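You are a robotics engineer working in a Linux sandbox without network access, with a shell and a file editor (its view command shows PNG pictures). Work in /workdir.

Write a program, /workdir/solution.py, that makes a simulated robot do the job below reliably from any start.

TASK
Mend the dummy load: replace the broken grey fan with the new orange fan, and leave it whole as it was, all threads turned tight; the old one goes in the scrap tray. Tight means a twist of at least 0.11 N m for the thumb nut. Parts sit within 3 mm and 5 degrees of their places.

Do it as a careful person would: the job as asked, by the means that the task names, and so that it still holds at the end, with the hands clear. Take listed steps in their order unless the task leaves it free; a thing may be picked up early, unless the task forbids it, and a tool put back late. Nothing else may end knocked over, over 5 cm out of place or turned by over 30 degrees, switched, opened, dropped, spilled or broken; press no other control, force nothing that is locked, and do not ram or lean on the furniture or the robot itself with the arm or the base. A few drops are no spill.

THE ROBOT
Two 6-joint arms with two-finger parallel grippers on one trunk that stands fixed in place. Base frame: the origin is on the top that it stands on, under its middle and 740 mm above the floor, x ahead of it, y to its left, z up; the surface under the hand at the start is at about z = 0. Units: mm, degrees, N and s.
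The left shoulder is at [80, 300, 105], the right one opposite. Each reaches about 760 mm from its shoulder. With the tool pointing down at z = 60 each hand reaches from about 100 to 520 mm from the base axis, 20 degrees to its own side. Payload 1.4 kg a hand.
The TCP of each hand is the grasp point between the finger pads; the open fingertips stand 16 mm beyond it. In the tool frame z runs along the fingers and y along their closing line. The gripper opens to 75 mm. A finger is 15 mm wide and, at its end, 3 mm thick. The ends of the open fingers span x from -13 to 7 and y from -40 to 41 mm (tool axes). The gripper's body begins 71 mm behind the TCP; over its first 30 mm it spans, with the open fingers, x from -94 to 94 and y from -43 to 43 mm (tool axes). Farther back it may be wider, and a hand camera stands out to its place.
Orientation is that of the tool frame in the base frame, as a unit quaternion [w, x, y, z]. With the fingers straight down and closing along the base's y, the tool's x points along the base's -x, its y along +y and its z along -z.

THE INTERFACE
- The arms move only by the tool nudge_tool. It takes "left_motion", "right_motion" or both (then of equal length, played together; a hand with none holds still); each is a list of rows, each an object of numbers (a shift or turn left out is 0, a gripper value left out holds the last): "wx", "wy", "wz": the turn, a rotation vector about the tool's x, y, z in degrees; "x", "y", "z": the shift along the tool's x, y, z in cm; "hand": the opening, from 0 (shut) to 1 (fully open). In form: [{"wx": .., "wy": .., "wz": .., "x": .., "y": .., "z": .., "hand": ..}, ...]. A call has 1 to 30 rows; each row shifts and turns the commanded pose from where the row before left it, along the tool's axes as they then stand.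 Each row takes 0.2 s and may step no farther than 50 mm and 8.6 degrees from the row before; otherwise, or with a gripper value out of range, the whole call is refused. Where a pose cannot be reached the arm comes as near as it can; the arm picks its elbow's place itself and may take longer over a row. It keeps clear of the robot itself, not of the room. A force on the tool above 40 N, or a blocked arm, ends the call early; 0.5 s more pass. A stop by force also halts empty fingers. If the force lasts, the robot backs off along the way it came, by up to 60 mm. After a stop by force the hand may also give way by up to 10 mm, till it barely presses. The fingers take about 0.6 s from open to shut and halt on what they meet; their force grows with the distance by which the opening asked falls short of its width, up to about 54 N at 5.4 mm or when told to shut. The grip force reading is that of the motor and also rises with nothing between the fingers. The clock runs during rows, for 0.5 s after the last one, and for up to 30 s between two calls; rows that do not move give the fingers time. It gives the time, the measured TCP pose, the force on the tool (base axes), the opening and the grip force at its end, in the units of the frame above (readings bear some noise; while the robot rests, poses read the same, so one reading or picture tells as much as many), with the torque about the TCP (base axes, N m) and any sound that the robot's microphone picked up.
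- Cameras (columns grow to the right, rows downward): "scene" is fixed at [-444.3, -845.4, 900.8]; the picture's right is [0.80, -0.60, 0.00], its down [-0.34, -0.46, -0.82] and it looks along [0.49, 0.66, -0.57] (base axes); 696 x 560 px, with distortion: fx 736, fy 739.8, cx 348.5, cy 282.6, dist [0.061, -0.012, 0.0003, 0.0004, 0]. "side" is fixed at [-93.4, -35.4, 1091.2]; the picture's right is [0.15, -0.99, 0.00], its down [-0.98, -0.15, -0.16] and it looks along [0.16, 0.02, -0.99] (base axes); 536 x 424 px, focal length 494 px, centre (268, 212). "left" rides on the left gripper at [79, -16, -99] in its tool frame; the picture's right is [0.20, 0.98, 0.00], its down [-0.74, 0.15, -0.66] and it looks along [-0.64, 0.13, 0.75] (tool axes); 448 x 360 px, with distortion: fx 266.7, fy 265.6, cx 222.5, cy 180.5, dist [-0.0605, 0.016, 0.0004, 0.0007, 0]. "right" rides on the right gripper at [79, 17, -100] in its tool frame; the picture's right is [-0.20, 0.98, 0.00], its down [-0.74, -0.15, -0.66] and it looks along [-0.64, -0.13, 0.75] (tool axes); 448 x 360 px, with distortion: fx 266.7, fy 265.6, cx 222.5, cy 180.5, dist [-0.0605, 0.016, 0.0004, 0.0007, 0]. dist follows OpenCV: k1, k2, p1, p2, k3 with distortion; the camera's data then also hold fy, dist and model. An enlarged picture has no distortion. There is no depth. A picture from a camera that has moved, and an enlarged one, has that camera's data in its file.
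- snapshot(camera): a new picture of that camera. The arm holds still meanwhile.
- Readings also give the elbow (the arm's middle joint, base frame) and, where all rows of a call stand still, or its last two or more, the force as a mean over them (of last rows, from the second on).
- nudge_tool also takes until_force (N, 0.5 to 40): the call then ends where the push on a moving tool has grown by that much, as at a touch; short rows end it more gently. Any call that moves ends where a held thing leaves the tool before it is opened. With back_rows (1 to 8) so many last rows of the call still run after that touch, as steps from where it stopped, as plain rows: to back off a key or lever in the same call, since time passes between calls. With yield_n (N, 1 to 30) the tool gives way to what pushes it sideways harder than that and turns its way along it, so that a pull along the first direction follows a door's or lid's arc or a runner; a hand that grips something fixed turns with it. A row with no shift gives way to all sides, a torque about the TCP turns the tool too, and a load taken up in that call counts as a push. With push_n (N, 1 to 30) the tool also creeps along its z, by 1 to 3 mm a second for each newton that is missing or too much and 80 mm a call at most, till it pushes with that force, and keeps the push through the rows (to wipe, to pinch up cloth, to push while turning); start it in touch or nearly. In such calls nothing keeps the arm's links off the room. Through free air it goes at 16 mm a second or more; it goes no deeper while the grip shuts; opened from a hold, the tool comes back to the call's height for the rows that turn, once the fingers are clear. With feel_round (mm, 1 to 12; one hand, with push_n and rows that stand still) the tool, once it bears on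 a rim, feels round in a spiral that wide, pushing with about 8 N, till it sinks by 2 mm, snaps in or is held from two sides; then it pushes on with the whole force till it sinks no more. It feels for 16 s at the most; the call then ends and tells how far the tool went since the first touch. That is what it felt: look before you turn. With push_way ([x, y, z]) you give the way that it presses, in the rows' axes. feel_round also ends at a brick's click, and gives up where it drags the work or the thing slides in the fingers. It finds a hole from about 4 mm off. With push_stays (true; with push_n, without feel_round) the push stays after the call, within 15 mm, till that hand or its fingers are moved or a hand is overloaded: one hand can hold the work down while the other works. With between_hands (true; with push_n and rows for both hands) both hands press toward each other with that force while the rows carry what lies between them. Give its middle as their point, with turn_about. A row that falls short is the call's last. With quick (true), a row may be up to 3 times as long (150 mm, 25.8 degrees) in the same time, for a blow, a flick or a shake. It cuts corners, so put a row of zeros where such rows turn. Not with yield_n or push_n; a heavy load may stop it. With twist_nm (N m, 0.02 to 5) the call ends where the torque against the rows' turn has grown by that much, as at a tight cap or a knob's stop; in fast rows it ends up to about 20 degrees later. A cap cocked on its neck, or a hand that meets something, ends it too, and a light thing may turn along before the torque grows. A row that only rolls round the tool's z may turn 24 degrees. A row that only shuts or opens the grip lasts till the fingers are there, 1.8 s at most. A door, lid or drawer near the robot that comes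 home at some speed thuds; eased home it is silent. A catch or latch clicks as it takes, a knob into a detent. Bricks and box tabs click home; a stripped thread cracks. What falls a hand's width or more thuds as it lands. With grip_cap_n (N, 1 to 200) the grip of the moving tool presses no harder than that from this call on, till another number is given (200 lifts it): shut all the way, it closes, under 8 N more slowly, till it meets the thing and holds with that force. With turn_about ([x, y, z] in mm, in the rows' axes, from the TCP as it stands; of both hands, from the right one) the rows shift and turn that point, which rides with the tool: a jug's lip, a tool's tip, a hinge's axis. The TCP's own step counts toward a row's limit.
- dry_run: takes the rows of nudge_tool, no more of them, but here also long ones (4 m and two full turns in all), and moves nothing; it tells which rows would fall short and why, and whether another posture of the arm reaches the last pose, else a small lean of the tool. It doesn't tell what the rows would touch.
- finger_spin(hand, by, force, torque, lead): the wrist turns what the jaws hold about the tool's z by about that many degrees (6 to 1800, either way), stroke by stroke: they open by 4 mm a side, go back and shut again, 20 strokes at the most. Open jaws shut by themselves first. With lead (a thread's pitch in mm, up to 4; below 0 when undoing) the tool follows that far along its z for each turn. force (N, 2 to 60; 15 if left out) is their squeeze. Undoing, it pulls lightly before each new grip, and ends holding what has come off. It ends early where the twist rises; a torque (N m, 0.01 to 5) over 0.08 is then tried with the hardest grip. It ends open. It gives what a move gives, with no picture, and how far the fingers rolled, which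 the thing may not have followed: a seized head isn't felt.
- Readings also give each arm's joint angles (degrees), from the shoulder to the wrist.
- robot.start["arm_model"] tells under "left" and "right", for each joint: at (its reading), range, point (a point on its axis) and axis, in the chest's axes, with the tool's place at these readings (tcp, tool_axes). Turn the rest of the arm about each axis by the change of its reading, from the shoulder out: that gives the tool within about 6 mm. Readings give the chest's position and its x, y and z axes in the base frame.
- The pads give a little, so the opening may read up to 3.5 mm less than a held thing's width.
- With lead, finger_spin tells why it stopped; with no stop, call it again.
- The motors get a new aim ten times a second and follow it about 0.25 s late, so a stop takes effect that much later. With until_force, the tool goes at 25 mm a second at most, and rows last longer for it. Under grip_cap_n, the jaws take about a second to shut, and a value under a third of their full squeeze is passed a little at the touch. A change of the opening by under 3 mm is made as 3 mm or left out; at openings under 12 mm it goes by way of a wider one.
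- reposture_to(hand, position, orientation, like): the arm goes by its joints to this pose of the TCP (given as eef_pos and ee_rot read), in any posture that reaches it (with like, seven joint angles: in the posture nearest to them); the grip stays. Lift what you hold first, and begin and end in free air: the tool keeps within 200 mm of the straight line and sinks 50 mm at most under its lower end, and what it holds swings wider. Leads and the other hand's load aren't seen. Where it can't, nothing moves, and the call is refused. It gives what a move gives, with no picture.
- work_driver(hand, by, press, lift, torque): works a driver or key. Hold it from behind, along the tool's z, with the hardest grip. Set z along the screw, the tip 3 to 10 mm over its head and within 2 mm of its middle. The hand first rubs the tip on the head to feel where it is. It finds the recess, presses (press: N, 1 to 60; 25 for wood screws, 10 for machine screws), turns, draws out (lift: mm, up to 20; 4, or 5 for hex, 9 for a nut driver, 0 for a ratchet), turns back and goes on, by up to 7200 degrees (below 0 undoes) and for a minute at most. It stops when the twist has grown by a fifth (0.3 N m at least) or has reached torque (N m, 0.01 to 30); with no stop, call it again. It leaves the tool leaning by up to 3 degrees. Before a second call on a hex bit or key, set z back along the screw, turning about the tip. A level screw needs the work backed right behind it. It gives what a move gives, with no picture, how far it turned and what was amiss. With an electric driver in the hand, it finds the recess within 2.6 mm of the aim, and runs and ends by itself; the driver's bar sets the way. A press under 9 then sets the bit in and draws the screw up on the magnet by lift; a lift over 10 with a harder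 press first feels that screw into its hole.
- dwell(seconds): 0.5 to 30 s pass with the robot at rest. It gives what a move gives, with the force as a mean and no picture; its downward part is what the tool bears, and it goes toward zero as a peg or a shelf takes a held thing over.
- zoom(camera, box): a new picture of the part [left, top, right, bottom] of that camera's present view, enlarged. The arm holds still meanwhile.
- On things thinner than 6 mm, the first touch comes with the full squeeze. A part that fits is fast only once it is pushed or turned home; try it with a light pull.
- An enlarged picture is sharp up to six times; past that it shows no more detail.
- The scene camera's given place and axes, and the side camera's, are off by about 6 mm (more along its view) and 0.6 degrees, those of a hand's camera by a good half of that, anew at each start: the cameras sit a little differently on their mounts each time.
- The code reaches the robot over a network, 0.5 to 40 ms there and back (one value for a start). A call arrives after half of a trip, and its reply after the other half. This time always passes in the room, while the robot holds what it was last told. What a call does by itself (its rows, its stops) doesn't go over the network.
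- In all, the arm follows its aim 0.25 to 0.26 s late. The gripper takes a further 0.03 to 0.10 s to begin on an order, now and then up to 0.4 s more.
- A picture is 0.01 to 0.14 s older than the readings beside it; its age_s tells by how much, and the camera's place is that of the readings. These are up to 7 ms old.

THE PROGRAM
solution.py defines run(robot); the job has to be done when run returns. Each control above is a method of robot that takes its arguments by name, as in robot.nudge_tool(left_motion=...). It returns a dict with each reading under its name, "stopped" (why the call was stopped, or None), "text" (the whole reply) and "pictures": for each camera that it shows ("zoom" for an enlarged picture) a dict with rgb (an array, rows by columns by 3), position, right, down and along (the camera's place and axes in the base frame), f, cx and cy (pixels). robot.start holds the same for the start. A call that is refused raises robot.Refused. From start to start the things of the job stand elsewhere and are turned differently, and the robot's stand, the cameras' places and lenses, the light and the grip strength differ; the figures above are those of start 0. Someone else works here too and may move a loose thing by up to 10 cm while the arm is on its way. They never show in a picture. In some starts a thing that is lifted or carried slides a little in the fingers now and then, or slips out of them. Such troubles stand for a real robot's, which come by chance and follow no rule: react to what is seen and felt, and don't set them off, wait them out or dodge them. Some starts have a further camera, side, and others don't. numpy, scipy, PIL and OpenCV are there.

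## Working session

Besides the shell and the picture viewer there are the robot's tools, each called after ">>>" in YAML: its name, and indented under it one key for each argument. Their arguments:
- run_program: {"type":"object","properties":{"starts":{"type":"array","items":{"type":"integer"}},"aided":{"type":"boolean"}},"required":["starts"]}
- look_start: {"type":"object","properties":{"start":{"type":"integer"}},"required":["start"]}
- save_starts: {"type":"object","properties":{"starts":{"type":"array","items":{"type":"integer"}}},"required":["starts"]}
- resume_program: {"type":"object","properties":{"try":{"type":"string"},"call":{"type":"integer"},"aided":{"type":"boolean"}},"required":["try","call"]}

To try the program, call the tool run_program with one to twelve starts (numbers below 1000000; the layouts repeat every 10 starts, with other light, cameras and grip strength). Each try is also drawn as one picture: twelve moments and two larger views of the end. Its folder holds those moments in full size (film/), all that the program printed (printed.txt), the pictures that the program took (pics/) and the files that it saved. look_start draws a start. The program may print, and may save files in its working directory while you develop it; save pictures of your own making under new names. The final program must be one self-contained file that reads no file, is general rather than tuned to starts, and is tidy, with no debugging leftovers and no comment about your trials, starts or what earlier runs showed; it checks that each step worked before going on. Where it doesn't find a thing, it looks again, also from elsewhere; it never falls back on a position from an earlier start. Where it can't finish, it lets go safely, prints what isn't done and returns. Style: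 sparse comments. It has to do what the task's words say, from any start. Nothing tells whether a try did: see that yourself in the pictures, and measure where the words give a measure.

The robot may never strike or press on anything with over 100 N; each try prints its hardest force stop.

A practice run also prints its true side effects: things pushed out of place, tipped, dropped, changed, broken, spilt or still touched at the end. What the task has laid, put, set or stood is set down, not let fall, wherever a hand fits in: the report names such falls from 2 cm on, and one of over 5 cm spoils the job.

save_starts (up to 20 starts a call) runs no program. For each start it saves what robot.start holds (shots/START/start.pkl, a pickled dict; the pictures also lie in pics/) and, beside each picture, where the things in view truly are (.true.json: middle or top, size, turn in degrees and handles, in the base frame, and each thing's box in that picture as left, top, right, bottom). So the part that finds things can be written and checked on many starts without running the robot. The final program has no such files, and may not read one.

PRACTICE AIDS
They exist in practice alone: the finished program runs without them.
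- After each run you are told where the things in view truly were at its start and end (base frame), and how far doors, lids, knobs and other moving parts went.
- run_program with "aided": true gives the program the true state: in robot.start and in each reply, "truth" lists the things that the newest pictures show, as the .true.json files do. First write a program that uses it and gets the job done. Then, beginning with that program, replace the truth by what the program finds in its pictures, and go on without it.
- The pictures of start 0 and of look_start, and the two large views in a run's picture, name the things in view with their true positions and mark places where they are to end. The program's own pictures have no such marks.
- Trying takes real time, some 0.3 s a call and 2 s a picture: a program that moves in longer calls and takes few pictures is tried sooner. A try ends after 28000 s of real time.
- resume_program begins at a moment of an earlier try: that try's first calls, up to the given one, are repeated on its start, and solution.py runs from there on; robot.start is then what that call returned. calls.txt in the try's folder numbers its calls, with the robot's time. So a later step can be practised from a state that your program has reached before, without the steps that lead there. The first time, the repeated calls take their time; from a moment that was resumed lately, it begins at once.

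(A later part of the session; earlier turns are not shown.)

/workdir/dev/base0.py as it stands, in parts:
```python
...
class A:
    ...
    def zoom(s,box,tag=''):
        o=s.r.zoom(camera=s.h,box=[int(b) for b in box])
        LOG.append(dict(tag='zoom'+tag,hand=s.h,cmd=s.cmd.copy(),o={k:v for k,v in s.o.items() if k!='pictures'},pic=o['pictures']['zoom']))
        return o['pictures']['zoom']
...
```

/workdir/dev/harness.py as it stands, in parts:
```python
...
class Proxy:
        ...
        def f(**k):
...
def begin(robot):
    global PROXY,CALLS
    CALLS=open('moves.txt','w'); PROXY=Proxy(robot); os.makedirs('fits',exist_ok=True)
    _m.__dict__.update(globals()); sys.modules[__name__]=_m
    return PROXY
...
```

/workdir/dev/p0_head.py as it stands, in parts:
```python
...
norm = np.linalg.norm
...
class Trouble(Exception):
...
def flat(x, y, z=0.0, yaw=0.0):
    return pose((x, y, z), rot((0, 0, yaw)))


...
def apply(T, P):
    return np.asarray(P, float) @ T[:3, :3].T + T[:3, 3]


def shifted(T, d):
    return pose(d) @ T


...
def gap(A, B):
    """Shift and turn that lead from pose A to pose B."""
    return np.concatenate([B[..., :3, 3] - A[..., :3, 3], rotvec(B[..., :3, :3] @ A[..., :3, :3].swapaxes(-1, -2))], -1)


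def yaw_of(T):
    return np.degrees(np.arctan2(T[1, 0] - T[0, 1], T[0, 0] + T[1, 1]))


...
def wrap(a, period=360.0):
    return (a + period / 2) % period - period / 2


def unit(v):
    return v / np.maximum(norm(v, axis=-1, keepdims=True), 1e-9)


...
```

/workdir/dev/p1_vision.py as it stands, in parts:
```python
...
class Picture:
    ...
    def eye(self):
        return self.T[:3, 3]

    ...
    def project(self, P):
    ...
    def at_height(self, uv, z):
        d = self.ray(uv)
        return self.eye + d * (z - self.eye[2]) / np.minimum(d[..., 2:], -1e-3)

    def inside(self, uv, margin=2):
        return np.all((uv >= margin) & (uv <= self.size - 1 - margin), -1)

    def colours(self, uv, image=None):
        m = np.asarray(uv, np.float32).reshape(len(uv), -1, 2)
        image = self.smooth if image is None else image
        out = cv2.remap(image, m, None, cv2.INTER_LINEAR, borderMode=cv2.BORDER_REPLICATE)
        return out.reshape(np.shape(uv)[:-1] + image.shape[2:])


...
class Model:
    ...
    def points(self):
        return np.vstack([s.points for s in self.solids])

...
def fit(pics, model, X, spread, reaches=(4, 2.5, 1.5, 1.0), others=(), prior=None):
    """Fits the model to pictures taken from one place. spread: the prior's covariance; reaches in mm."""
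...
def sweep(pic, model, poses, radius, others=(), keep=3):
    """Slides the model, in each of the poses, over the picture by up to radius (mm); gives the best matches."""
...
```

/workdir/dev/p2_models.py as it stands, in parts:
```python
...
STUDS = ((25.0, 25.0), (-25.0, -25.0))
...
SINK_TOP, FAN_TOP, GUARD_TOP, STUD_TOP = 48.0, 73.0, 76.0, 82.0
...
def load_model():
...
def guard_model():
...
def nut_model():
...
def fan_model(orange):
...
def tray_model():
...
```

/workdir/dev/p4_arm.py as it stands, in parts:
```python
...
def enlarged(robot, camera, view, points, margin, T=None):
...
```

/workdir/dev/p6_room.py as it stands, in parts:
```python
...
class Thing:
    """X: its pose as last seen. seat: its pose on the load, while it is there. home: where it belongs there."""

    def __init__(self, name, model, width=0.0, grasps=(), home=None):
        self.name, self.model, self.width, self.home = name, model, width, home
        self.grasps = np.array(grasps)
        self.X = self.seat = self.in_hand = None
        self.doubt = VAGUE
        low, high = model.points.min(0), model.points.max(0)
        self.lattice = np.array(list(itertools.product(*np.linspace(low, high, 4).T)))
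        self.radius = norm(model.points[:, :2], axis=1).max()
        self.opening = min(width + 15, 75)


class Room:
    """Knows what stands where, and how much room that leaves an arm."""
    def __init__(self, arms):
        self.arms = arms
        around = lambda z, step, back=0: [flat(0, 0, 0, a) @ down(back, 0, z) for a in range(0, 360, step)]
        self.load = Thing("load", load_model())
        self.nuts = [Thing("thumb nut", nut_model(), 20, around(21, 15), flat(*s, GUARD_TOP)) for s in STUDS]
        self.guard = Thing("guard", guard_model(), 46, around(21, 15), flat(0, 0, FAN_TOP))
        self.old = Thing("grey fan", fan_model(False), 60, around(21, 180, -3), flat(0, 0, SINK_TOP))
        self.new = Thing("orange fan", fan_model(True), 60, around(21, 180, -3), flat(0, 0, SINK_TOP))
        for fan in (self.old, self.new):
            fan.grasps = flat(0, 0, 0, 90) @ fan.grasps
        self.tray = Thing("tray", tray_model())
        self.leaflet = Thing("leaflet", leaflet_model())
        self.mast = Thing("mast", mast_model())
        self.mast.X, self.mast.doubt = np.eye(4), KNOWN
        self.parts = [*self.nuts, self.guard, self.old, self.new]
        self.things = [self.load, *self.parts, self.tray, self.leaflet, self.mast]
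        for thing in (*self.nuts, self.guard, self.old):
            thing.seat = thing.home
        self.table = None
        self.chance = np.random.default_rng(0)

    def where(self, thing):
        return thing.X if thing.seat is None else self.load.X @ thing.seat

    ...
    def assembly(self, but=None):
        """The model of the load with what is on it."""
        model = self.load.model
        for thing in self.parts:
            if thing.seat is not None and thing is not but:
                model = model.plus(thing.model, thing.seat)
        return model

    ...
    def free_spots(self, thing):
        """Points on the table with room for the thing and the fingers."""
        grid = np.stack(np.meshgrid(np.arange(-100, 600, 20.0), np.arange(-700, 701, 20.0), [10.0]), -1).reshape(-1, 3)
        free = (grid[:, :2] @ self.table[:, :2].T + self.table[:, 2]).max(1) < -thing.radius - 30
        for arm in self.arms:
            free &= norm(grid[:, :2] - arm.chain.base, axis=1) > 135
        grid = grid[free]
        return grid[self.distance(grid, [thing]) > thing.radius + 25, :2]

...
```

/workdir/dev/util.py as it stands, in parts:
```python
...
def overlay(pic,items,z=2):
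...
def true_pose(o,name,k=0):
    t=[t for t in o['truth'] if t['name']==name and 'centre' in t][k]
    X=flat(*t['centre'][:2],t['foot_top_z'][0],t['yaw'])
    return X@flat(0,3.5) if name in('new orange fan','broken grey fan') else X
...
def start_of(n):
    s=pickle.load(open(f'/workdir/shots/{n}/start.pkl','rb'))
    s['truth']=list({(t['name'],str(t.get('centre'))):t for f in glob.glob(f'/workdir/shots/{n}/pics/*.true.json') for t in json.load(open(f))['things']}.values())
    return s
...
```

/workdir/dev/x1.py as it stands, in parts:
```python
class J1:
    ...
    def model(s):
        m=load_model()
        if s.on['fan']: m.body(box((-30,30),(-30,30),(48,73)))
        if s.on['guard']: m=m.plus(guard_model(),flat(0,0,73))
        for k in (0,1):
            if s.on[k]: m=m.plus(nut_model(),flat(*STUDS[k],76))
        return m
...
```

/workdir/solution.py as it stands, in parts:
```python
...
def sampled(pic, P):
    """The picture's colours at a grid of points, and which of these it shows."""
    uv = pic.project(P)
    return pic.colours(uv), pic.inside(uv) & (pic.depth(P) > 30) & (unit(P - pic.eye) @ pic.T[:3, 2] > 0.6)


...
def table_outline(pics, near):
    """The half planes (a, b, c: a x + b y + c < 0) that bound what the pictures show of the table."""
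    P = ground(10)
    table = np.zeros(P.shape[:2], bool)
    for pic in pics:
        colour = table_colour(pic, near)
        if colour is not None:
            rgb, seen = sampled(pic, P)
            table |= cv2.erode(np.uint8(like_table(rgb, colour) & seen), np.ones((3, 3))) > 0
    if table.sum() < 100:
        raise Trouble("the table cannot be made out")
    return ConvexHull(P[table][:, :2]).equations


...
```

```bash
cd /workdir; cat > dev/p7_find.py <<'E'


# ---------------------------------------------------------------- finding things

def chroma(rgb):
    return rgb / (rgb.sum(-1, keepdims=True) + 1e-6)


def ground(step, z=0.0, x=(-400, 900), y=(-900, 900)):
    return np.stack(np.meshgrid(np.arange(*x, step), np.arange(*y, step), [float(z)]), -1)[:, :, 0]


def within(outline, P, margin=0.0):
    return (P[..., :2] @ outline[:, :2].T + outline[:, 2]).max(-1) < -margin


def sampled(pic, P, image=None):
    """The picture's colours at a grid of points, and which of these it shows."""
    uv = pic.project(P)
    return pic.colours(uv, image), pic.inside(uv) & (unit(P - pic.eye) @ pic.T[:3, 2] > 0.6)


def table_colour(pic, P):
    """The commonest strong colour at the points."""
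    rgb, seen = sampled(pic, P)
    rgb = rgb[seen & (rgb.sum(-1) > 90) & (norm(chroma(rgb) - 1 / 3, axis=-1) > 0.05)]
    if len(rgb) < 50:
        return None
    votes = norm(chroma(rgb)[:, None] - chroma(rgb)[::len(rgb) // 50], axis=-1) < 0.025
    return np.median(rgb[votes[:, votes.sum(0).argmax()]], 0)


def tints(pic, table):
    """Masks of the picture for the colours that tell the things apart."""
    hue, strength, value = np.moveaxis(cv2.cvtColor(pic.smooth, cv2.COLOR_RGB2HSV), -1, 0)
    value = value / table.max()
    coloured = lambda middle, span: (np.abs(wrap(hue - middle)) < span) & (strength > 0.45) & (value > 0.15)
    masks = dict(table=(norm(chroma(pic.smooth) - chroma(table), axis=-1) < 0.45 * norm(chroma(table) - 1 / 3)) & (value > 0.3),
                 red=coloured(0, 10), orange=coloured(19, 9), brass=coloured(48, 17), green=coloured(138, 22),
                 white=(strength < 0.22) & (value > 0.85), black=(strength < 0.4) & (value < 0.55))
    return {name: mask.astype(np.float32) for name, mask in masks.items()}


def table_outline(pics, table):
    """The half planes (a, b, c: a x + b y + c < 0) that bound what the pictures show of the table."""
    P = ground(10)
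    found = np.zeros(P.shape[:2], bool)
    for pic in pics:
        shown, seen = sampled(pic, P, tints(pic, table)["table"])
        found |= cv2.erode(np.uint8((shown > 0.5) & seen), np.ones((3, 3))) > 0
    if found.sum() < 100:
        raise Trouble("the table cannot be made out")
    return ConvexHull(P[found][:, :2]).equations


def spots(pic, masks, thing, outline):
    """Places where the picture shows the thing's colour with the table round it: score, x, y; the best first."""
    tint, height, radius = thing.tint
    P = ground(5, height)
    mine, seen = sampled(pic, P, masks[tint])
    table = sampled(pic, P, masks["table"])[0]
    seen &= within(outline, P, -10)

    def mean(image, inner, outer):
        r = 5 * norm(np.mgrid[-30:31, -30:31], axis=0)
        ring = np.float32((r >= inner) & (r <= outer))
        return cv2.filter2D(image * seen, -1, ring / ring.sum())

    score = mean(mine, 0, radius) * (0.1 + mean(table, thing.radius + 5, thing.radius + 35)) * (1 - mean(table, 0, radius))
    size = 2 * int(thing.radius / 5) + 1
    peaks = (score >= cv2.dilate(score, np.ones((size, size)))) & (score > 0.012)
    return sorted(np.c_[score[peaks], P[peaks][:, :2]].tolist(), reverse=True)


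def find_leaflet(pics, table, outline):
    """The pose at which the leaflet covers white, and hides the table, in all the pictures; None if there is none."""
    along = np.linspace(-200, 200, 9)
    pages = np.array([(x, side * 90 * (1 - z / 265), z) for x in along for side in (1, -1) for z in (5, 70, 150, 245)])
    around = np.array([(x, y, 0) for x in along for y in (-112, 112)] + [(x, y, 0) for x in (-225, 225) for y in (-85, -30, 30, 85)])
    masks = [tints(pic, table) for pic in pics]

    def scores(places):
        c, s = np.cos(np.radians(places[:, 2:])), np.sin(np.radians(places[:, 2:]))
        put = lambda P: np.stack([places[:, :1] + c * P[:, 0] - s * P[:, 1], places[:, 1:2] + s * P[:, 0] + c * P[:, 1],
                                  0 * c + P[:, 2]], -1)
        total = np.where(within(outline, put(pages[pages[:, 2] < 10]), -40).all(1), 0, -np.inf)
        ok = np.flatnonzero(total == 0)
        for rows in np.array_split(ok, len(ok) // 20000 + 1) if len(ok) else ():
            inner, outer = put(pages)[rows], put(around)[rows]
            for pic, mask in zip(pics, masks):
                for P, image in ((inner, 0.5 * mask["white"] - 2 * mask["table"]), (outer, 2 * mask["table"] - 0.7)):
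                    value, seen = sampled(pic, P, cv2.blur(image, (3, 3)))
                    total[rows] += np.sum(value * seen, 1)
        return total

    grid = lambda *ranges: np.array(list(itertools.product(*(np.arange(*r) for r in ranges))), float)
    places = grid((-300, 800, 25), (-800, 801, 25), (0, 180, 7.5))
    places = places[within(outline, places, 50)]
    places = places[np.argsort(-scores(places))[:12]]
    places = (places[:, None] + grid((-15, 16, 5), (-15, 16, 5), (-6, 7, 1.5))).reshape(-1, 3)
    total = scores(places)
    x, y, yaw = places[total.argmax()]
    return flat(x, y, 0, yaw), total.max()
E
python3 - <<'E'
p='/workdir/dev/p6_room.py'; s=open(p).read()
s=s.replace('''    """X: its pose as last seen. seat: its pose on the load, while it is there. home: where it belongs there."""

    def __init__(self, name, model, width=0.0, grasps=(), home=None):
        self.name, self.model, self.width, self.home = name, model, width, home
''','''    """X: its pose as last seen. seat: its pose on the load, while it is there. home: where it belongs there.
    tint: its telling colour, with the height and radius of that. period: the turn after which it looks the same."""

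    def __init__(self, name, model, tint=None, period=360, width=0.0, grasps=(), home=None):
        self.name, self.model, self.tint, self.period, self.width, self.home = name, model, tint, period, width, home
''')
s=s.replace('''Thing("load", load_model())''','''Thing("load", load_model(), ("green", 14, 75))''')
s=s.replace('''Thing("thumb nut", nut_model(), 20, around(21, 15), flat(*s, GUARD_TOP)) for s in STUDS]''','''Thing("thumb nut", nut_model(), ("brass", 18, 10), 1, 20, around(21, 15), flat(*stud, GUARD_TOP))
                     for stud in STUDS]''')
s=s.replace('''guard_model(), 46,''','''guard_model(), ("white", 7, 28), 90, 46,''')
s=s.replace('''fan_model(False), 60,''','''fan_model(False), ("black", 18, 30), 360, 60,''')
s=s.replace('''fan_model(True), 60,''','''fan_model(True), ("orange", 20, 24), 360, 60,''')
s=s.replace('''Thing("tray", tray_model())''','''Thing("tray", tray_model(), ("red", 18, 68), 180)''')
s=s.replace('''        free = (grid[:, :2] @ self.table[:, :2].T + self.table[:, 2]).max(1) < -thing.radius - 30
''','''        free = within(self.table, grid, thing.radius + 30)
''')
open(p,'w').write(s)
E
cat > dev/t.py <<'E'
room=Room([])
for n in range(20):
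    s=start_of(n); t0=time.time()
    pics={k:Picture(v) for k,v in s['pictures'].items()}
    for use in (['scene','side','left','right'],['scene','left','right']):
        P=[pics[k] for k in use]
        table=table_colour(pics['scene'],ground(8,0,(0,400),(-350,350)))
        outline=table_outline(P[:-2],table)
        X,sc=find_leaflet(P,table,outline)
        has=[t for t in s['truth'] if t['name']=='fan leaflet']
        e=gap(true_pose(s,'fan leaflet'),X) if has else gap(np.eye(4),X)
        if has: e[:3]=e[:3]@X[:3,:3]
        print(n,len(use),table.round(),'leaflet',e[:2].round(),round(wrap(e[5],180)),round(sc),f'{time.time()-t0:.1f}s',end=' | ')
    print()
    for cam in('scene','side'):
        m=tints(pics[cam],table); out=[]
        for thing,name in((room.load,'dummy load'),(room.new,'new orange fan'),(room.tray,'scrap tray')):
            T=true_pose(s,name); out.append(name[:5]+' '+' '.join(f"{c[0]:.2f}@{norm(T[:2,3]-c[1:]):.0f}" for c in spots(pics[cam],m,thing,outline)[:3]))
        print('    ',cam,' | '.join(out))
E
dev/mk dev/t.py
```

```text
0 4 [ 71. 109. 108.] leaflet [8. 4.] 1 69 1.0s | 0 3 [ 71. 109. 108.] leaflet [ 6. -6.] 0 45 1.6s | 
     scene dummy 0.19@15 | new o 0.95@13 | scrap 0.73@21
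     side dummy 0.28@9 | new o 1.05@12 0.05@577 0.05@572 | scrap 0.58@6
1 4 [ 76. 117. 113.] leaflet [5. 5.] -2 64 0.8s | 1 3 [ 76. 117. 113.] leaflet [5. 5.] -2 46 1.4s | 
     scene dummy 0.26@6 | new o 0.97@9 0.04@516 | scrap 0.80@14
     side dummy 0.20@6 | new o 0.95@14 0.02@381 | scrap 0.42@9
2 4 [ 67. 106. 107.] leaflet [-170.   30.] 87 56 0.9s | 2 3 [ 67. 106. 107.] leaflet [-180.   35.] 87 29 1.6s | 
     scene dummy 0.21@5 | new o 1.05@3 | scrap 0.15@29
     side dummy 0.12@10 | new o 1.04@10 0.06@571 0.06@575 | scrap 0.80@11
3 4 [ 78. 115. 104.] leaflet [31. -3.] -2 58 0.9s | 3 3 [ 78. 115. 104.] leaflet [23. -9.] -2 36 1.3s | 
     scene dummy 0.26@22 | new o 1.01@17 0.06@480 0.06@323 | scrap 0.35@9
     side dummy 0.08@28 | new o 0.70@18 0.02@667 | scrap 0.56@31
4 4 [ 73. 116. 117.] leaflet [5. 4.] -1 57 0.9s | 4 3 [ 73. 116. 117.] leaflet [22.  9.] -1 41 1.4s | 
     scene dummy 0.09@27 | new o 0.77@29 0.04@279 | scrap 1.00@15
     side dummy 0.13@2 | new o 0.54@17 | scrap 0.96@3
5 4 [ 74. 115. 115.] leaflet [2. 0.] -2 97 0.9s | 5 3 [ 74. 115. 115.] leaflet [-13.   2.] 0 66 1.5s | 
     scene dummy 0.16@11 | new o 0.96@5 0.03@456 0.03@456 | scrap 0.53@20
     side dummy 0.12@12 | new o 0.31@5 | scrap 0.98@5
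6 4 [ 74. 124. 133.] leaflet [-4.  9.] 0 69 0.9s | 6 3 [ 74. 124. 133.] leaflet [-4.  9.] 0 33 1.5s | 
     scene dummy 0.14@28 | new o 0.79@20 | scrap 0.98@34
     side dummy 0.24@6 | new o 1.03@13 0.04@372 0.04@368 | scrap 0.72@5
7 4 [ 79. 123. 125.] leaflet [-2.  2.] -2 58 0.9s | 7 3 [ 79. 123. 125.] leaflet [-6.  5.] -2 33 1.5s | 
     scene dummy 0.17@5 | new o 0.70@4 0.02@519 | scrap 0.55@16
     side dummy 0.10@12 | new o 0.94@12 0.04@506 0.04@501 | scrap 1.03@4
8 4 [ 63. 100. 103.] leaflet [ 1. -3.] -1 60 1.0s | 8 3 [ 63. 100. 103.] leaflet [ 1. -3.] -1 37 1.6s | 
     scene dummy 0.22@10 | new o 0.44@9 0.03@506 | scrap 0.16@14
     side dummy 0.27@2 | new o 1.03@9 0.02@367 0.01@266 | scrap 0.90@9
9 4 [59. 91. 93.] leaflet [-10. -10.] -2 61 0.9s | 9 3 [59. 91. 93.] leaflet [-1. 23.] -14 28 1.5s | 
     scene dummy 0.22@12 | new o 0.81@4 | scrap 0.81@13
     side dummy 0.27@4 | new o 1.05@4 0.04@423 0.04@418 | scrap 0.60@13
10 4 [ 66. 101. 105.] leaflet [-14.  -3.] 0 67 0.9s | 10 3 [ 66. 101. 105.] leaflet [ -4. -10.] 0 39 1.6s | 
     scene dummy 0.25@3 | new o 1.01@6 0.04@625 0.04@621 | scrap 0.84@11
     side dummy 0.29@15 | new o 0.98@18 0.04@575 0.04@573 | scrap 0.05@33
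11 4 [ 66. 101. 100.] leaflet [-10.   3.] 0 65 0.9s | 11 3 [ 66. 101. 100.] leaflet [-26.   6.] -2 43 1.6s | 
     scene dummy 0.19@15 | new o 0.90@16 0.03@582 0.03@581 | scrap 0.43@45
     side dummy 0.23@6 | new o 0.96@5 0.01@456 | scrap 0.63@9
12 4 [ 88. 137. 133.] leaflet [-180.   30.] -90 63 0.9s | 12 3 [ 88. 137. 133.] leaflet [-190.   20.] -90 40 1.5s | 
     scene dummy 0.08@7 | new o 0.77@14 0.05@438 0.02@527 | scrap 0.49@24
     side dummy 0.20@5 | new o 1.06@7 0.04@468 | scrap 0.68@4
13 4 [ 67. 103.  99.] leaflet [-25.   5.] -2 47 0.8s | 13 3 [ 67. 103.  99.] leaflet [18.  7.] -5 33 1.4s | 
     scene dummy 0.21@22 | new o 0.03@276 0.02@29 | scrap 1.05@12
     side dummy 0.01@15 | new o 0.99@7 | scrap 0.93@10
14 4 [ 67. 102. 101.] leaflet [-6.  6.] -1 58 1.0s | 14 3 [ 67. 102. 101.] leaflet [-3.  3.] -2 32 1.6s | 
     scene dummy 0.23@7 | new o 0.82@7 0.01@174 | scrap 1.04@6
     side dummy 0.09@18 | new o 0.70@18 0.01@168 | scrap 0.96@6
15 4 [ 70. 111. 110.] leaflet [ 4. -7.] 1 45 0.9s | 15 3 [ 70. 111. 110.] leaflet [-0. -4.] 0 39 1.4s | 
     scene dummy 0.23@11 | new o 0.80@2 | scrap 1.05@4
     side dummy 0.16@28 | new o 0.91@35 0.07@569 | scrap 1.03@23
16 4 [58. 93. 99.] leaflet [-9.  4.] 0 78 0.9s | 16 3 [58. 93. 99.] leaflet [-9. -1.] 0 42 1.6s | 
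     scene dummy 0.17@6 | new o 0.76@7 | scrap 0.66@20
     side dummy 0.24@13 | new o 1.00@13 0.05@360 0.05@356 | scrap 0.73@16
17 4 [51. 85. 86.] leaflet [-34.  12.] 4 36 0.7s | 17 3 [51. 85. 86.] leaflet [-66.   4.] 1 28 1.3s | 
     scene dummy 0.14@20 | new o 0.94@7 | scrap 0.75@9
     side dummy 0.04@15 | new o 0.96@13 0.02@455 0.02@455 | scrap 0.44@13
18 4 [ 75. 113. 113.] leaflet [-4.  1.] 0 62 0.9s | 18 3 [ 75. 113. 113.] leaflet [ 6. -2.] 2 37 1.5s | 
     scene dummy 0.21@8 | new o 0.51@11 0.08@553 | scrap 0.14@29
     side dummy 0.21@4 | new o 1.02@11 0.05@321 0.05@316 | scrap 0.72@9
19 4 [ 62. 100. 102.] leaflet [-3. -6.] -3 52 0.9s | 19 3 [ 62. 100. 102.] leaflet [ 1. -8.] -2 29 1.4s | 
     scene dummy 0.20@6 | new o 0.48@12 | scrap 0.81@8
     side dummy 0.06@5 | new o 0.78@22 | scrap 0.84@16
```

```bash
cd /workdir; python3 - <<'E'
p='/workdir/dev/p7_find.py'; s=open(p).read()
s=s.replace('''    return flat(x, y, 0, yaw), total.max()
''','''    return flat(x, y, 0, yaw) if total.max() > 15 else None


def recognise(pic, model, poses, radius, others=()):
    """The best fit of the model near any of the poses."""
    spread = [radius, radius, 4, 0.7, 0.7, 15]
    fits = []
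    for X in sweep(pic, model, poses, radius, others, 8):
        start = min(poses, key=lambda Y: norm(gap(X, Y)[3:]))
        uv = pic.project(apply(X, model.centre))
        X = shifted(start, pic.at_height(uv, apply(start, model.centre)[2]) - apply(start, model.centre))
        fits.append(fit([pic], model, X, spread, (6, 4, 3, 2, 1.5, 1), others))
    return sorted(fits, key=lambda f: -f.share)
''')
open(p,'w').write(s)
E
cat > dev/x8.py <<'E'
def run(robot):
    W=time.time(); truth=robot.start['truth']; robot=begin(robot); room=Room([]); out=[]
    pics={k:Picture(v) for k,v in robot.start['pictures'].items()}
    table=table_colour(pics['scene'],ground(8,0,(0,400),(-350,350)))
    outline=table_outline([pics[k] for k in pics if k in('scene','side')],table)
    for cam in ('scene','side'):
        if cam not in pics: continue
        m=tints(pics[cam],table)
        for key,thing in(('load',room.load),('new',room.new),('tray',room.tray)):
            sp=spots(pics[cam],m,thing,outline)
            for c in sp[:2 if key=='new' and cam=='scene' else 1]:
                r=thing.radius+30
                z=enlarged(robot,cam,pics[cam],[(c[1]+a,c[2]+b,h) for a,b in((r,0),(-r,0),(0,r),(0,-r)) for h in(0,thing.lattice[-1][2])],0)
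                out.append((cam,key,c,dict(rgb=z.rgb.astype(np.uint8),T=z.T,f=z.f,c=z.c,dist=z.dist)))
    r=robot.zoom(camera='left',box=[0,0,224,180]); print(sorted(r.keys()))
    pickle.dump((truth,out),open('zooms.pkl','wb')); print('wall',W,time.time())
E
dev/build dev/x8.py
```

```text
(no output)
```

>>> run_program:
  starts: [10,11,12,13,14,15,16,17,18,19]
  aided: true

```text
start 10: the program ran to its end; ended at 1 s after 8 calls; force stops 0; side effects: none; picture: runs/015_start10/film.png
truly, at the start (base frame, mm): dummy load middle [172.0, 105.0, 41.0], turned -97.0 degrees; new orange fan middle [28.0, -119.0, 13.0], turned 65.0 degrees; white fan guard middle [172.0, 105.0, 81.0], turned -97.0 degrees; thumb nut middle [151.0, 133.0, 88.0], turned -97.0 degrees; thumb nut middle [194.0, 77.0, 88.0], turned -97.0 degrees; broken grey fan middle [169.0, 106.0, 61.0], turned -97.0 degrees; scrap tray top [209.0, 352.0, 4.0], turned -61.0 degrees; scrap tray middle [209.0, 352.0, 14.0], turned -61.0 degrees; fan leaflet middle [460.0, 53.0, 133.0], turned -82.0 degrees
truly, at the end (base frame, mm): dummy load middle [172.0, 105.0, 41.0], turned -97.0 degrees; new orange fan middle [28.0, -119.0, 13.0], turned 65.0 degrees; white fan guard middle [172.0, 105.0, 81.0], turned -97.0 degrees; thumb nut middle [151.0, 133.0, 88.0], turned -97.0 degrees; thumb nut middle [194.0, 77.0, 88.0], turned -97.0 degrees; broken grey fan middle [169.0, 106.0, 61.0], turned -97.0 degrees; scrap tray top [209.0, 352.0, 4.0], turned -61.0 degrees; scrap tray middle [209.0, 352.0, 14.0], turned -61.0 degrees; fan leaflet middle [460.0, 53.0, 133.0], turned -82.0 degrees
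['1.88 times; it has an f, cx and cy of its own', 'pictures', 'stopped', 'text', 'truth']
wall 1798363086.7412012 1798363093.5513635

start 11: the program ran to its end; ended at 1 s after 8 calls; force stops 0; side effects: none; picture: runs/015_start11/film.png
truly, at the start (base frame, mm): dummy load middle [171.0, 69.0, 41.0], turned -62.0 degrees; new orange fan middle [101.0, -149.0, 13.0], turned -140.0 degrees; white fan guard middle [171.0, 69.0, 81.0], turned -62.0 degrees; thumb nut middle [137.0, 79.0, 88.0], turned -62.0 degrees; thumb nut middle [205.0, 58.0, 88.0], turned -62.0 degrees; broken grey fan middle [168.0, 67.0, 61.0], turned -62.0 degrees; scrap tray top [236.0, 324.0, 4.0], turned -78.0 degrees; scrap tray middle [236.0, 324.0, 14.0], turned -78.0 degrees; fan leaflet middle [449.0, 195.0, 133.0], turned -94.0 degrees
truly, at the end (base frame, mm): dummy load middle [171.0, 69.0, 41.0], turned -62.0 degrees; new orange fan middle [101.0, -149.0, 13.0], turned -140.0 degrees; white fan guard middle [171.0, 69.0, 81.0], turned -62.0 degrees; thumb nut middle [137.0, 79.0, 88.0], turned -62.0 degrees; thumb nut middle [205.0, 58.0, 88.0], turned -62.0 degrees; broken grey fan middle [168.0, 67.0, 61.0], turned -62.0 degrees; scrap tray top [236.0, 324.0, 4.0], turned -78.0 degrees; scrap tray middle [236.0, 324.0, 14.0], turned -78.0 degrees; fan leaflet middle [449.0, 195.0, 133.0], turned -94.0 degrees
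['1.88 times; it has an f, cx and cy of its own', 'pictures', 'stopped', 'text', 'truth']
wall 1798363086.7775571 1798363094.057169

start 12: the program ran to its end; ended at 1 s after 8 calls; force stops 0; side effects: none; picture: runs/015_start12/film.png
truly, at the start (base frame, mm): dummy load middle [190.0, 20.0, 41.0], turned 137.0 degrees; new orange fan middle [233.0, 248.0, 13.0], turned 10.0 degrees; white fan guard middle [190.0, 20.0, 81.0], turned 137.0 degrees; thumb nut middle [225.0, 21.0, 88.0], turned 137.0 degrees; thumb nut middle [155.0, 18.0, 88.0], turned 137.0 degrees; broken grey fan middle [192.0, 22.0, 61.0], turned 137.0 degrees; scrap tray top [277.0, -204.0, 4.0], turned 87.0 degrees; scrap tray middle [277.0, -204.0, 14.0], turned 87.0 degrees
truly, at the end (base frame, mm): dummy load middle [190.0, 20.0, 41.0], turned 137.0 degrees; new orange fan middle [233.0, 248.0, 13.0], turned 10.0 degrees; white fan guard middle [190.0, 20.0, 81.0], turned 137.0 degrees; thumb nut middle [225.0, 21.0, 88.0], turned 137.0 degrees; thumb nut middle [155.0, 18.0, 88.0], turned 137.0 degrees; broken grey fan middle [192.0, 22.0, 61.0], turned 137.0 degrees; scrap tray top [277.0, -204.0, 4.0], turned 87.0 degrees; scrap tray middle [277.0, -204.0, 14.0], turned 87.0 degrees
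['1.88 times; it has an f, cx and cy of its own', 'pictures', 'stopped', 'text', 'truth']
wall 1798363087.2579374 1798363093.7611394

start 13: the program ran to its end; ended at 1 s after 8 calls; force stops 0; side effects: none; picture: runs/015_start13/film.png
truly, at the start (base frame, mm): dummy load middle [342.0, 303.0, 41.0], turned -79.0 degrees; new orange fan middle [135.0, 28.0, 13.0], turned 62.0 degrees; white fan guard middle [342.0, 303.0, 81.0], turned -79.0 degrees; thumb nut middle [313.0, 322.0, 88.0], turned -79.0 degrees; thumb nut middle [372.0, 283.0, 88.0], turned -79.0 degrees; broken grey fan middle [339.0, 302.0, 61.0], turned -79.0 degrees; scrap tray top [436.0, 555.0, 4.0], turned -111.0 degrees; fan leaflet middle [534.0, 117.0, 133.0], turned -124.0 degrees; scrap tray middle [436.0, 555.0, 14.0], turned -111.0 degrees
truly, at the end (base frame, mm): dummy load middle [342.0, 303.0, 41.0], turned -79.0 degrees; new orange fan middle [135.0, 28.0, 13.0], turned 62.0 degrees; white fan guard middle [342.0, 303.0, 81.0], turned -79.0 degrees; thumb nut middle [313.0, 322.0, 88.0], turned -79.0 degrees; thumb nut middle [372.0, 283.0, 88.0], turned -79.0 degrees; broken grey fan middle [339.0, 302.0, 61.0], turned -79.0 degrees; scrap tray top [436.0, 555.0, 4.0], turned -111.0 degrees; fan leaflet middle [534.0, 117.0, 133.0], turned -124.0 degrees; scrap tray middle [436.0, 555.0, 14.0], turned -111.0 degrees
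['1.88 times; it has an f, cx and cy of its own', 'pictures', 'stopped', 'text', 'truth']
wall 1798363119.4096797 1798363125.0065238

start 14: the program ran to its end; ended at 1 s after 8 calls; force stops 0; side effects: none; picture: runs/015_start14/film.png
truly, at the start (base frame, mm): dummy load middle [332.0, 331.0, 41.0], turned -169.0 degrees; new orange fan middle [140.0, 47.0, 13.0], turned 89.0 degrees; white fan guard middle [332.0, 331.0, 81.0], turned -169.0 degrees; thumb nut middle [352.0, 361.0, 88.0], turned -169.0 degrees; thumb nut middle [313.0, 302.0, 88.0], turned -169.0 degrees; broken grey fan middle [332.0, 335.0, 61.0], turned -169.0 degrees; scrap tray top [446.0, 518.0, 4.0], turned -133.0 degrees; fan leaflet middle [479.0, 134.0, 133.0], turned -140.0 degrees; scrap tray middle [446.0, 518.0, 14.0], turned -133.0 degrees
truly, at the end (base frame, mm): dummy load middle [332.0, 331.0, 41.0], turned -169.0 degrees; new orange fan middle [140.0, 47.0, 13.0], turned 89.0 degrees; white fan guard middle [332.0, 331.0, 81.0], turned -169.0 degrees; thumb nut middle [352.0, 361.0, 88.0], turned -169.0 degrees; thumb nut middle [313.0, 302.0, 88.0], turned -169.0 degrees; broken grey fan middle [332.0, 335.0, 61.0], turned -169.0 degrees; scrap tray top [446.0, 518.0, 4.0], turned -133.0 degrees; fan leaflet middle [479.0, 134.0, 133.0], turned -140.0 degrees; scrap tray middle [446.0, 518.0, 14.0], turned -133.0 degrees
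['1.88 times; it has an f, cx and cy of its own', 'pictures', 'stopped', 'text', 'truth']
wall 1798363102.8596647 1798363109.2764935

start 15: the program ran to its end; ended at 1 s after 7 calls; force stops 0; side effects: none; picture: runs/015_start15/film.png
truly, at the start (base frame, mm): dummy load middle [338.0, 317.0, 41.0], turned -99.0 degrees; new orange fan middle [212.0, 89.0, 13.0], turned 34.0 degrees; white fan guard middle [338.0, 317.0, 81.0], turned -99.0 degrees; thumb nut middle [318.0, 345.0, 88.0], turned -99.0 degrees; thumb nut middle [359.0, 288.0, 88.0], turned -99.0 degrees; broken grey fan middle [335.0, 317.0, 61.0], turned -99.0 degrees; scrap tray top [491.0, 497.0, 4.0], turned -128.0 degrees; scrap tray middle [491.0, 497.0, 14.0], turned -128.0 degrees; fan leaflet middle [463.0, 39.0, 133.0], turned -153.0 degrees
truly, at the end (base frame, mm): dummy load middle [338.0, 317.0, 41.0], turned -99.0 degrees; new orange fan middle [212.0, 89.0, 13.0], turned 34.0 degrees; white fan guard middle [338.0, 317.0, 81.0], turned -99.0 degrees; thumb nut middle [318.0, 345.0, 88.0], turned -99.0 degrees; thumb nut middle [359.0, 288.0, 88.0], turned -99.0 degrees; broken grey fan middle [335.0, 317.0, 61.0], turned -99.0 degrees; scrap tray top [491.0, 497.0, 4.0], turned -128.0 degrees; scrap tray middle [491.0, 497.0, 14.0], turned -128.0 degrees; fan leaflet middle [463.0, 39.0, 133.0], turned -153.0 degrees
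['1.88 times; it has an f, cx and cy of its own', 'pictures', 'stopped', 'text', 'truth']
wall 1798363103.1889057 1798363109.1531503

start 16: the program ran to its end; ended at 1 s after 7 calls; force stops 0; side effects: none; picture: runs/015_start16/film.png
truly, at the start (base frame, mm): dummy load middle [170.0, -21.0, 41.0], turned -119.0 degrees; new orange fan middle [243.0, -321.0, 13.0], turned 28.0 degrees; white fan guard middle [170.0, -21.0, 81.0], turned -119.0 degrees; thumb nut middle [160.0, 13.0, 88.0], turned -119.0 degrees; thumb nut middle [179.0, -55.0, 88.0], turned -119.0 degrees; broken grey fan middle [167.0, -20.0, 61.0], turned -119.0 degrees; scrap tray top [256.0, 260.0, 4.0], turned -82.0 degrees; scrap tray middle [256.0, 260.0, 14.0], turned -82.0 degrees; fan leaflet middle [454.0, -116.0, 133.0], turned -92.0 degrees
truly, at the end (base frame, mm): dummy load middle [170.0, -21.0, 41.0], turned -119.0 degrees; new orange fan middle [243.0, -321.0, 13.0], turned 28.0 degrees; white fan guard middle [170.0, -21.0, 81.0], turned -119.0 degrees; thumb nut middle [160.0, 13.0, 88.0], turned -119.0 degrees; thumb nut middle [179.0, -55.0, 88.0], turned -119.0 degrees; broken grey fan middle [167.0, -20.0, 61.0], turned -119.0 degrees; scrap tray top [256.0, 260.0, 4.0], turned -82.0 degrees; scrap tray middle [256.0, 260.0, 14.0], turned -82.0 degrees; fan leaflet middle [454.0, -116.0, 133.0], turned -92.0 degrees
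['1.88 times; it has an f, cx and cy of its own', 'pictures', 'stopped', 'text', 'truth']
wall 1798363087.4775534 1798363093.0861795

start 17: the program ran to its end; ended at 1 s after 7 calls; force stops 0; side effects: none; picture: runs/015_start17/film.png
truly, at the start (base frame, mm): dummy load middle [325.0, 254.0, 41.0], turned -112.0 degrees; new orange fan middle [105.0, 78.0, 13.0], turned 112.0 degrees; white fan guard middle [325.0, 254.0, 81.0], turned -112.0 degrees; thumb nut middle [311.0, 286.0, 88.0], turned -112.0 degrees; thumb nut middle [339.0, 221.0, 88.0], turned -112.0 degrees; broken grey fan middle [322.0, 255.0, 61.0], turned -112.0 degrees; scrap tray top [384.0, 493.0, 4.0], turned -167.0 degrees; scrap tray middle [384.0, 493.0, 14.0], turned -167.0 degrees; fan leaflet middle [563.0, 115.0, 133.0], turned -141.0 degrees
truly, at the end (base frame, mm): dummy load middle [325.0, 254.0, 41.0], turned -112.0 degrees; new orange fan middle [105.0, 78.0, 13.0], turned 112.0 degrees; white fan guard middle [325.0, 254.0, 81.0], turned -112.0 degrees; thumb nut middle [311.0, 286.0, 88.0], turned -112.0 degrees; thumb nut middle [339.0, 221.0, 88.0], turned -112.0 degrees; broken grey fan middle [322.0, 255.0, 61.0], turned -112.0 degrees; scrap tray top [384.0, 493.0, 4.0], turned -167.0 degrees; scrap tray middle [384.0, 493.0, 14.0], turned -167.0 degrees; fan leaflet middle [563.0, 115.0, 133.0], turned -141.0 degrees
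['1.88 times; it has an f, cx and cy of its own', 'pictures', 'stopped', 'text', 'truth']
wall 1798363103.3453183 1798363109.220892

start 18: the program ran to its end; ended at 1 s after 8 calls; force stops 0; side effects: none; picture: runs/015_start18/film.png
truly, at the start (base frame, mm): dummy load middle [184.0, -133.0, 41.0], turned -45.0 degrees; new orange fan middle [261.0, 52.0, 13.0], turned 66.0 degrees; white fan guard middle [184.0, -133.0, 81.0], turned -45.0 degrees; thumb nut middle [149.0, -133.0, 88.0], turned -45.0 degrees; thumb nut middle [219.0, -133.0, 88.0], turned -45.0 degrees; broken grey fan middle [182.0, -136.0, 61.0], turned -45.0 degrees; scrap tray top [172.0, 184.0, 4.0], turned -89.0 degrees; scrap tray middle [172.0, 184.0, 14.0], turned -89.0 degrees; fan leaflet middle [452.0, -41.0, 133.0], turned -98.0 degrees
truly, at the end (base frame, mm): dummy load middle [184.0, -133.0, 41.0], turned -45.0 degrees; new orange fan middle [261.0, 52.0, 13.0], turned 66.0 degrees; white fan guard middle [184.0, -133.0, 81.0], turned -45.0 degrees; thumb nut middle [149.0, -133.0, 88.0], turned -45.0 degrees; thumb nut middle [219.0, -133.0, 88.0], turned -45.0 degrees; broken grey fan middle [182.0, -136.0, 61.0], turned -45.0 degrees; scrap tray top [172.0, 184.0, 4.0], turned -89.0 degrees; scrap tray middle [172.0, 184.0, 14.0], turned -89.0 degrees; fan leaflet middle [452.0, -41.0, 133.0], turned -98.0 degrees
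['1.88 times; it has an f, cx and cy of its own', 'pictures', 'stopped', 'text', 'truth']
wall 1798363103.5404818 1798363109.3138149

start 19: the program ran to its end; ended at 1 s after 8 calls; force stops 0; side effects: none; picture: runs/015_start19/film.png
truly, at the start (base frame, mm): dummy load middle [167.0, 124.0, 41.0], turned -68.0 degrees; new orange fan middle [186.0, -73.0, 13.0], turned 153.0 degrees; white fan guard middle [167.0, 124.0, 81.0], turned -68.0 degrees; thumb nut middle [135.0, 139.0, 88.0], turned -68.0 degrees; thumb nut middle [200.0, 110.0, 88.0], turned -68.0 degrees; broken grey fan middle [164.0, 123.0, 61.0], turned -68.0 degrees; scrap tray top [219.0, 392.0, 4.0], turned -90.0 degrees; scrap tray middle [219.0, 392.0, 14.0], turned -90.0 degrees; fan leaflet middle [463.0, 52.0, 133.0], turned -75.0 degrees
truly, at the end (base frame, mm): dummy load middle [167.0, 124.0, 41.0], turned -68.0 degrees; new orange fan middle [186.0, -73.0, 13.0], turned 153.0 degrees; white fan guard middle [167.0, 124.0, 81.0], turned -68.0 degrees; thumb nut middle [135.0, 139.0, 88.0], turned -68.0 degrees; thumb nut middle [200.0, 110.0, 88.0], turned -68.0 degrees; broken grey fan middle [164.0, 123.0, 61.0], turned -68.0 degrees; scrap tray top [219.0, 392.0, 4.0], turned -90.0 degrees; scrap tray middle [219.0, 392.0, 14.0], turned -90.0 degrees; fan leaflet middle [463.0, 52.0, 133.0], turned -75.0 degrees
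['1.88 times; it has an f, cx and cy of its own', 'pictures', 'stopped', 'text', 'truth']
wall 1798363118.1516693 1798363124.1320906
```

```bash
cd /workdir; ls runs | tail -11; grep -h wall runs/015*/printed.txt
```

```text
014_start18
015_start10
015_start11
015_start12
015_start13
015_start14
015_start15
015_start16
015_start17
015_start18
015_start19
wall 1798363086.7412012 1798363093.5513635
wall 1798363086.7775571 1798363094.057169
wall 1798363087.2579374 1798363093.7611394
wall 1798363119.4096797 1798363125.0065238
wall 1798363102.8596647 1798363109.2764935
wall 1798363103.1889057 1798363109.1531503
wall 1798363087.4775534 1798363093.0861795
wall 1798363103.3453183 1798363109.220892
wall 1798363103.5404818 1798363109.3138149
wall 1798363118.1516693 1798363124.1320906
```

```bash
cd /workdir; cat >> dev/util.py <<'E'
def pic_of(p):
    q=Picture.__new__(Picture); q.rgb=p['rgb'].astype(np.float32); q.size=np.array(q.rgb.shape[1::-1]); q.T=p['T'];q.f=p['f'];q.c=p['c'];q.dist=p['dist'];q.smooth=cv2.GaussianBlur(q.rgb,(0,0),.7); return q
E
cat > dev/t.py <<'E'
room=Room([]); ims=[]
names={'load':'dummy load','new':'new orange fan','tray':'scrap tray'}
for n in map(int,sys.argv[1:]):
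    truth,out=pickle.load(open(f'runs/015_start{n}/zooms.pkl','rb'))
    for cam,key,c,p in out:
        p=pic_of(p); thing=getattr(room,key); model=room.assembly() if key=='load' else thing.model; t0=time.time()
        T=true_pose({'truth':truth},names[key])
        poses=[flat(c[1],c[2],0,a) for a in np.arange(0,thing.period,6)]
        fs=recognise(p,model,poses,40)
        f=fs[0]; e=gap(T,f.X); alt=[g for g in fs if abs(wrap(yaw_of(g.X)-yaw_of(f.X),thing.period))>20]
        elev=np.degrees(np.arcsin(unit(p.eye-T[:3,3])[2]))
        print(n,cam[:2],key,f'spot {c[0]:.2f}@{norm(T[:2,3]-c[1:]):.0f} share {f.share:.2f} alt {alt[0].share if alt else 0:.2f} n={f.count} e={e[:3].round()} yaw {wrap(e[5],thing.period):.0f} elev {elev:.0f} {time.time()-t0:.1f}s', '<<<<' if abs(wrap(e[5],thing.period))>8 and norm(T[:2,3]-c[1:])<100 else '')
        cv2.imwrite(f'/tmp/z_{n}_{cam}_{key}_{c[0]:.2f}.png',overlay(p,[(model,f.X)],1))
E
(dev/mk dev/t.py 10 11 12 13 14 > /tmp/a.txt &  dev/mk dev/t.py 15 16 17 18 19 > /tmp/b.txt; wait); cat /tmp/a.txt /tmp/b.txt | sort -k3,3 -s
```

```text
10 sc load spot 0.25@3 share 0.84 alt 0.80 n=675 e=[3. 3. 4.] yaw -0 elev 56 11.2s 
10 si load spot 0.29@15 share 0.88 alt 0.81 n=696 e=[ -4. -11.   8.] yaw -0 elev 75 11.3s 
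11 sc load spot 0.19@15 share 0.79 alt 0.77 n=676 e=[  5.  -4. -16.] yaw -1 elev 39 11.4s 
11 si load spot 0.23@6 share 0.85 alt 0.79 n=697 e=[ 2. -1. -4.] yaw -1 elev 74 12.3s 
12 sc load spot 0.08@7 share 0.78 alt 0.74 n=684 e=[-10. -10.   0.] yaw 0 elev 39 11.5s 
12 si load spot 0.20@5 share 0.82 alt 0.76 n=710 e=[ 1. -3. -2.] yaw -0 elev 73 11.5s 
13 sc load spot 0.21@22 share 0.83 alt 0.78 n=652 e=[-1.  5. -9.] yaw 0 elev 38 11.6s 
13 si load spot 0.01@15 share 0.61 alt 0.57 n=703 e=[-3. -1.  5.] yaw 1 elev 77 11.9s 
14 sc load spot 0.23@7 share 0.87 alt 0.83 n=694 e=[-3.  6. 10.] yaw 0 elev 59 11.5s 
14 si load spot 0.09@18 share 0.76 alt 0.74 n=630 e=[-10.   6.  -1.] yaw -1 elev 25 8.0s 
15 sc load spot 0.23@11 share 0.80 alt 0.76 n=673 e=[5. 2. 4.] yaw -0 elev 50 11.1s 
15 si load spot 0.16@28 share 0.83 alt 0.81 n=675 e=[-7. 16. -8.] yaw -1 elev 44 10.9s 
16 sc load spot 0.17@6 share 0.83 alt 0.81 n=681 e=[-7. -3.  2.] yaw -0 elev 38 11.5s 
16 si load spot 0.24@13 share 0.86 alt 0.79 n=700 e=[-10.  -6.  -3.] yaw -0 elev 74 11.1s 
17 sc load spot 0.14@20 share 0.76 alt 0.73 n=645 e=[ 5. -6. -4.] yaw 0 elev 37 11.3s 
17 si load spot 0.04@15 share 0.68 alt 0.64 n=687 e=[-3.  9. -1.] yaw 0 elev 72 10.4s 
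18 sc load spot 0.21@8 share 0.84 alt 0.81 n=643 e=[-3.  2.  3.] yaw -0 elev 36 11.8s 
18 si load spot 0.21@4 share 0.84 alt 0.78 n=709 e=[-6. -4. -3.] yaw -0 elev 75 11.4s 
19 sc load spot 0.20@6 share 0.82 alt 0.79 n=618 e=[-4.  9.  2.] yaw -0 elev 38 12.0s 
19 si load spot 0.06@5 share 0.60 alt 0.60 n=579 e=[-7.  3.  6.] yaw 179 elev 21 11.6s <<<<
10 sc new spot 1.01@6 share 0.88 alt 0.69 n=321 e=[2. 3. 4.] yaw 0 elev 65 10.5s 
10 sc new spot 0.04@625 share 0.28 alt 0.27 n=311 e=[545. 286.  -1.] yaw -167 elev 65 10.1s 
10 si new spot 0.98@18 share 0.84 alt 0.64 n=311 e=[ -4. -11.  10.] yaw 0 elev 73 10.2s 
11 sc new spot 0.90@16 share 0.84 alt 0.68 n=314 e=[  2.  -4. -14.] yaw -0 elev 44 10.1s 
11 sc new spot 0.03@582 share 0.25 alt 0.25 n=299 e=[479. 326.   2.] yaw -142 elev 44 10.9s 
11 si new spot 0.96@5 share 0.78 alt 0.57 n=323 e=[ 0. -1. -3.] yaw -0 elev 76 11.0s 
12 sc new spot 0.77@14 share 0.83 alt 0.72 n=304 e=[-10. -10.  -1.] yaw 0 elev 34 10.3s 
12 sc new spot 0.05@438 share 0.20 alt 0.20 n=297 e=[-403.   34.   -3.] yaw 169 elev 34 10.9s 
12 si new spot 1.06@7 share 0.81 alt 0.61 n=314 e=[ 2. -3. -2.] yaw -0 elev 63 10.6s 
13 sc new spot 0.03@276 share 0.33 alt 0.31 n=304 e=[262. -33.  -2.] yaw 49 elev 31 10.8s 
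13 sc new spot 0.02@29 share 0.15 alt 0.13 n=307 e=[40. 36. -0.] yaw -45 elev 31 11.1s <<<<
13 si new spot 0.99@7 share 0.80 alt 0.57 n=314 e=[-2. -2.  5.] yaw 0 elev 74 10.6s 
14 sc new spot 0.82@7 share 0.88 alt 0.73 n=309 e=[-4.  5. 10.] yaw -0 elev 46 10.4s 
14 sc new spot 0.01@174 share 0.31 alt 0.26 n=309 e=[174.  -1.   3.] yaw 8 elev 46 9.7s 
14 si new spot 0.70@18 share 0.75 alt 0.65 n=300 e=[-14.   4.  -3.] yaw -1 elev 20 6.7s 
15 sc new spot 0.80@2 share 0.86 alt 0.75 n=296 e=[4. 2. 5.] yaw -0 elev 40 10.2s 
15 si new spot 0.91@35 share 0.83 alt 0.73 n=300 e=[ -9.  18. -10.] yaw -0 elev 40 9.7s 
16 sc new spot 0.76@7 share 0.76 alt 0.64 n=299 e=[-5. -5.  3.] yaw 0 elev 33 10.1s 
16 si new spot 1.00@13 share 0.73 alt 0.56 n=304 e=[-10.  -6.  -2.] yaw 0 elev 62 10.5s 
17 sc new spot 0.94@7 share 0.88 alt 0.71 n=298 e=[ 4. -3. -5.] yaw -0 elev 46 10.7s 
17 si new spot 0.96@13 share 0.81 alt 0.61 n=314 e=[-5. 11. -1.] yaw -0 elev 64 10.9s 
18 sc new spot 0.51@11 share 0.54 alt 0.45 n=298 e=[-2.  1.  2.] yaw -0 elev 41 10.8s 
18 sc new spot 0.08@553 share 0.25 alt 0.25 n=298 e=[ 313. -459.   -2.] yaw -41 elev 41 10.6s 
18 si new spot 1.02@11 share 0.87 alt 0.65 n=309 e=[-6. -4. -3.] yaw -0 elev 71 11.1s 
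19 sc new spot 0.48@12 share 0.58 alt 0.46 n=298 e=[-3. 10.  1.] yaw 0 elev 46 11.3s 
19 sc new spot 0.02@472 share 0.17 alt 0.17 n=304 e=[446. 156.  -3.] yaw 65 elev 46 10.9s 
19 si new spot 0.78@22 share 0.70 alt 0.66 n=299 e=[-3. -3.  4.] yaw -0 elev 19 10.7s 
10 sc tray spot 0.84@11 share 0.76 alt 0.44 n=226 e=[3. 7. 0.] yaw 1 elev 49 4.8s 
10 si tray spot 0.05@33 share 0.20 alt 0.15 n=226 e=[ -3. -11.   3.] yaw 1 elev 72 4.6s 
11 sc tray spot 0.43@45 share 0.40 alt 0.38 n=226 e=[-13. -22.  -1.] yaw -0 elev 33 4.9s 
11 si tray spot 0.63@9 share 0.64 alt 0.42 n=226 e=[ 3. -1. -5.] yaw 0 elev 65 4.9s 
12 sc tray spot 0.49@24 share 0.64 alt 0.44 n=226 e=[-8. -7. -3.] yaw -0 elev 44 5.0s 
12 si tray spot 0.72@4 share 0.83 alt 0.45 n=212 e=[-0. -3. -2.] yaw -0 elev 83 4.8s 
13 sc tray spot 1.05@12 share 0.89 alt 0.53 n=226 e=[ -1.   3. -12.] yaw -0 elev 46 5.1s 
13 si tray spot 0.93@10 share 0.86 alt 0.41 n=226 e=[-6.  1.  3.] yaw 0 elev 67 4.9s 
14 sc tray spot 1.04@6 share 0.87 alt 0.43 n=226 e=[-5.  5.  6.] yaw 0 elev 69 3.2s 
14 si tray spot 0.96@6 share 0.90 alt 0.44 n=226 e=[-10.  -4.  -4.] yaw -1 elev 30 3.0s 
15 sc tray spot 1.05@4 share 0.89 alt 0.44 n=226 e=[4. 1. 2.] yaw -0 elev 61 4.7s 
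15 si tray spot 1.03@23 share 0.89 alt 0.49 n=226 e=[ -8.  14. -10.] yaw -1 elev 48 4.4s 
16 sc tray spot 0.66@20 share 0.62 alt 0.42 n=226 e=[-2. -8. -6.] yaw 0 elev 41 4.8s 
16 si tray spot 0.73@16 share 0.70 alt 0.37 n=226 e=[-8. -5. -8.] yaw 0 elev 69 4.9s 
17 sc tray spot 0.75@9 share 0.88 alt 0.39 n=226 e=[ 9. -5. -7.] yaw 0 elev 33 5.0s 
17 si tray spot 0.46@18 share 0.48 alt 0.36 n=226 e=[-4. 10. -4.] yaw 0 elev 66 5.1s 
18 sc tray spot 0.15@25 share 0.43 alt 0.37 n=189 e=[-1. -0.  1.] yaw 0 elev 48 5.0s 
18 si tray spot 0.92@9 share 0.91 alt 0.44 n=226 e=[-5. -3. -4.] yaw 0 elev 72 4.8s 
19 sc tray spot 0.81@8 share 0.90 alt 0.43 n=226 e=[-5. 15. -0.] yaw 1 elev 31 4.9s 
19 si tray spot 0.84@16 share 0.84 alt 0.43 n=226 e=[ 4. -5.  2.] yaw -0 elev 22 4.8s 
```

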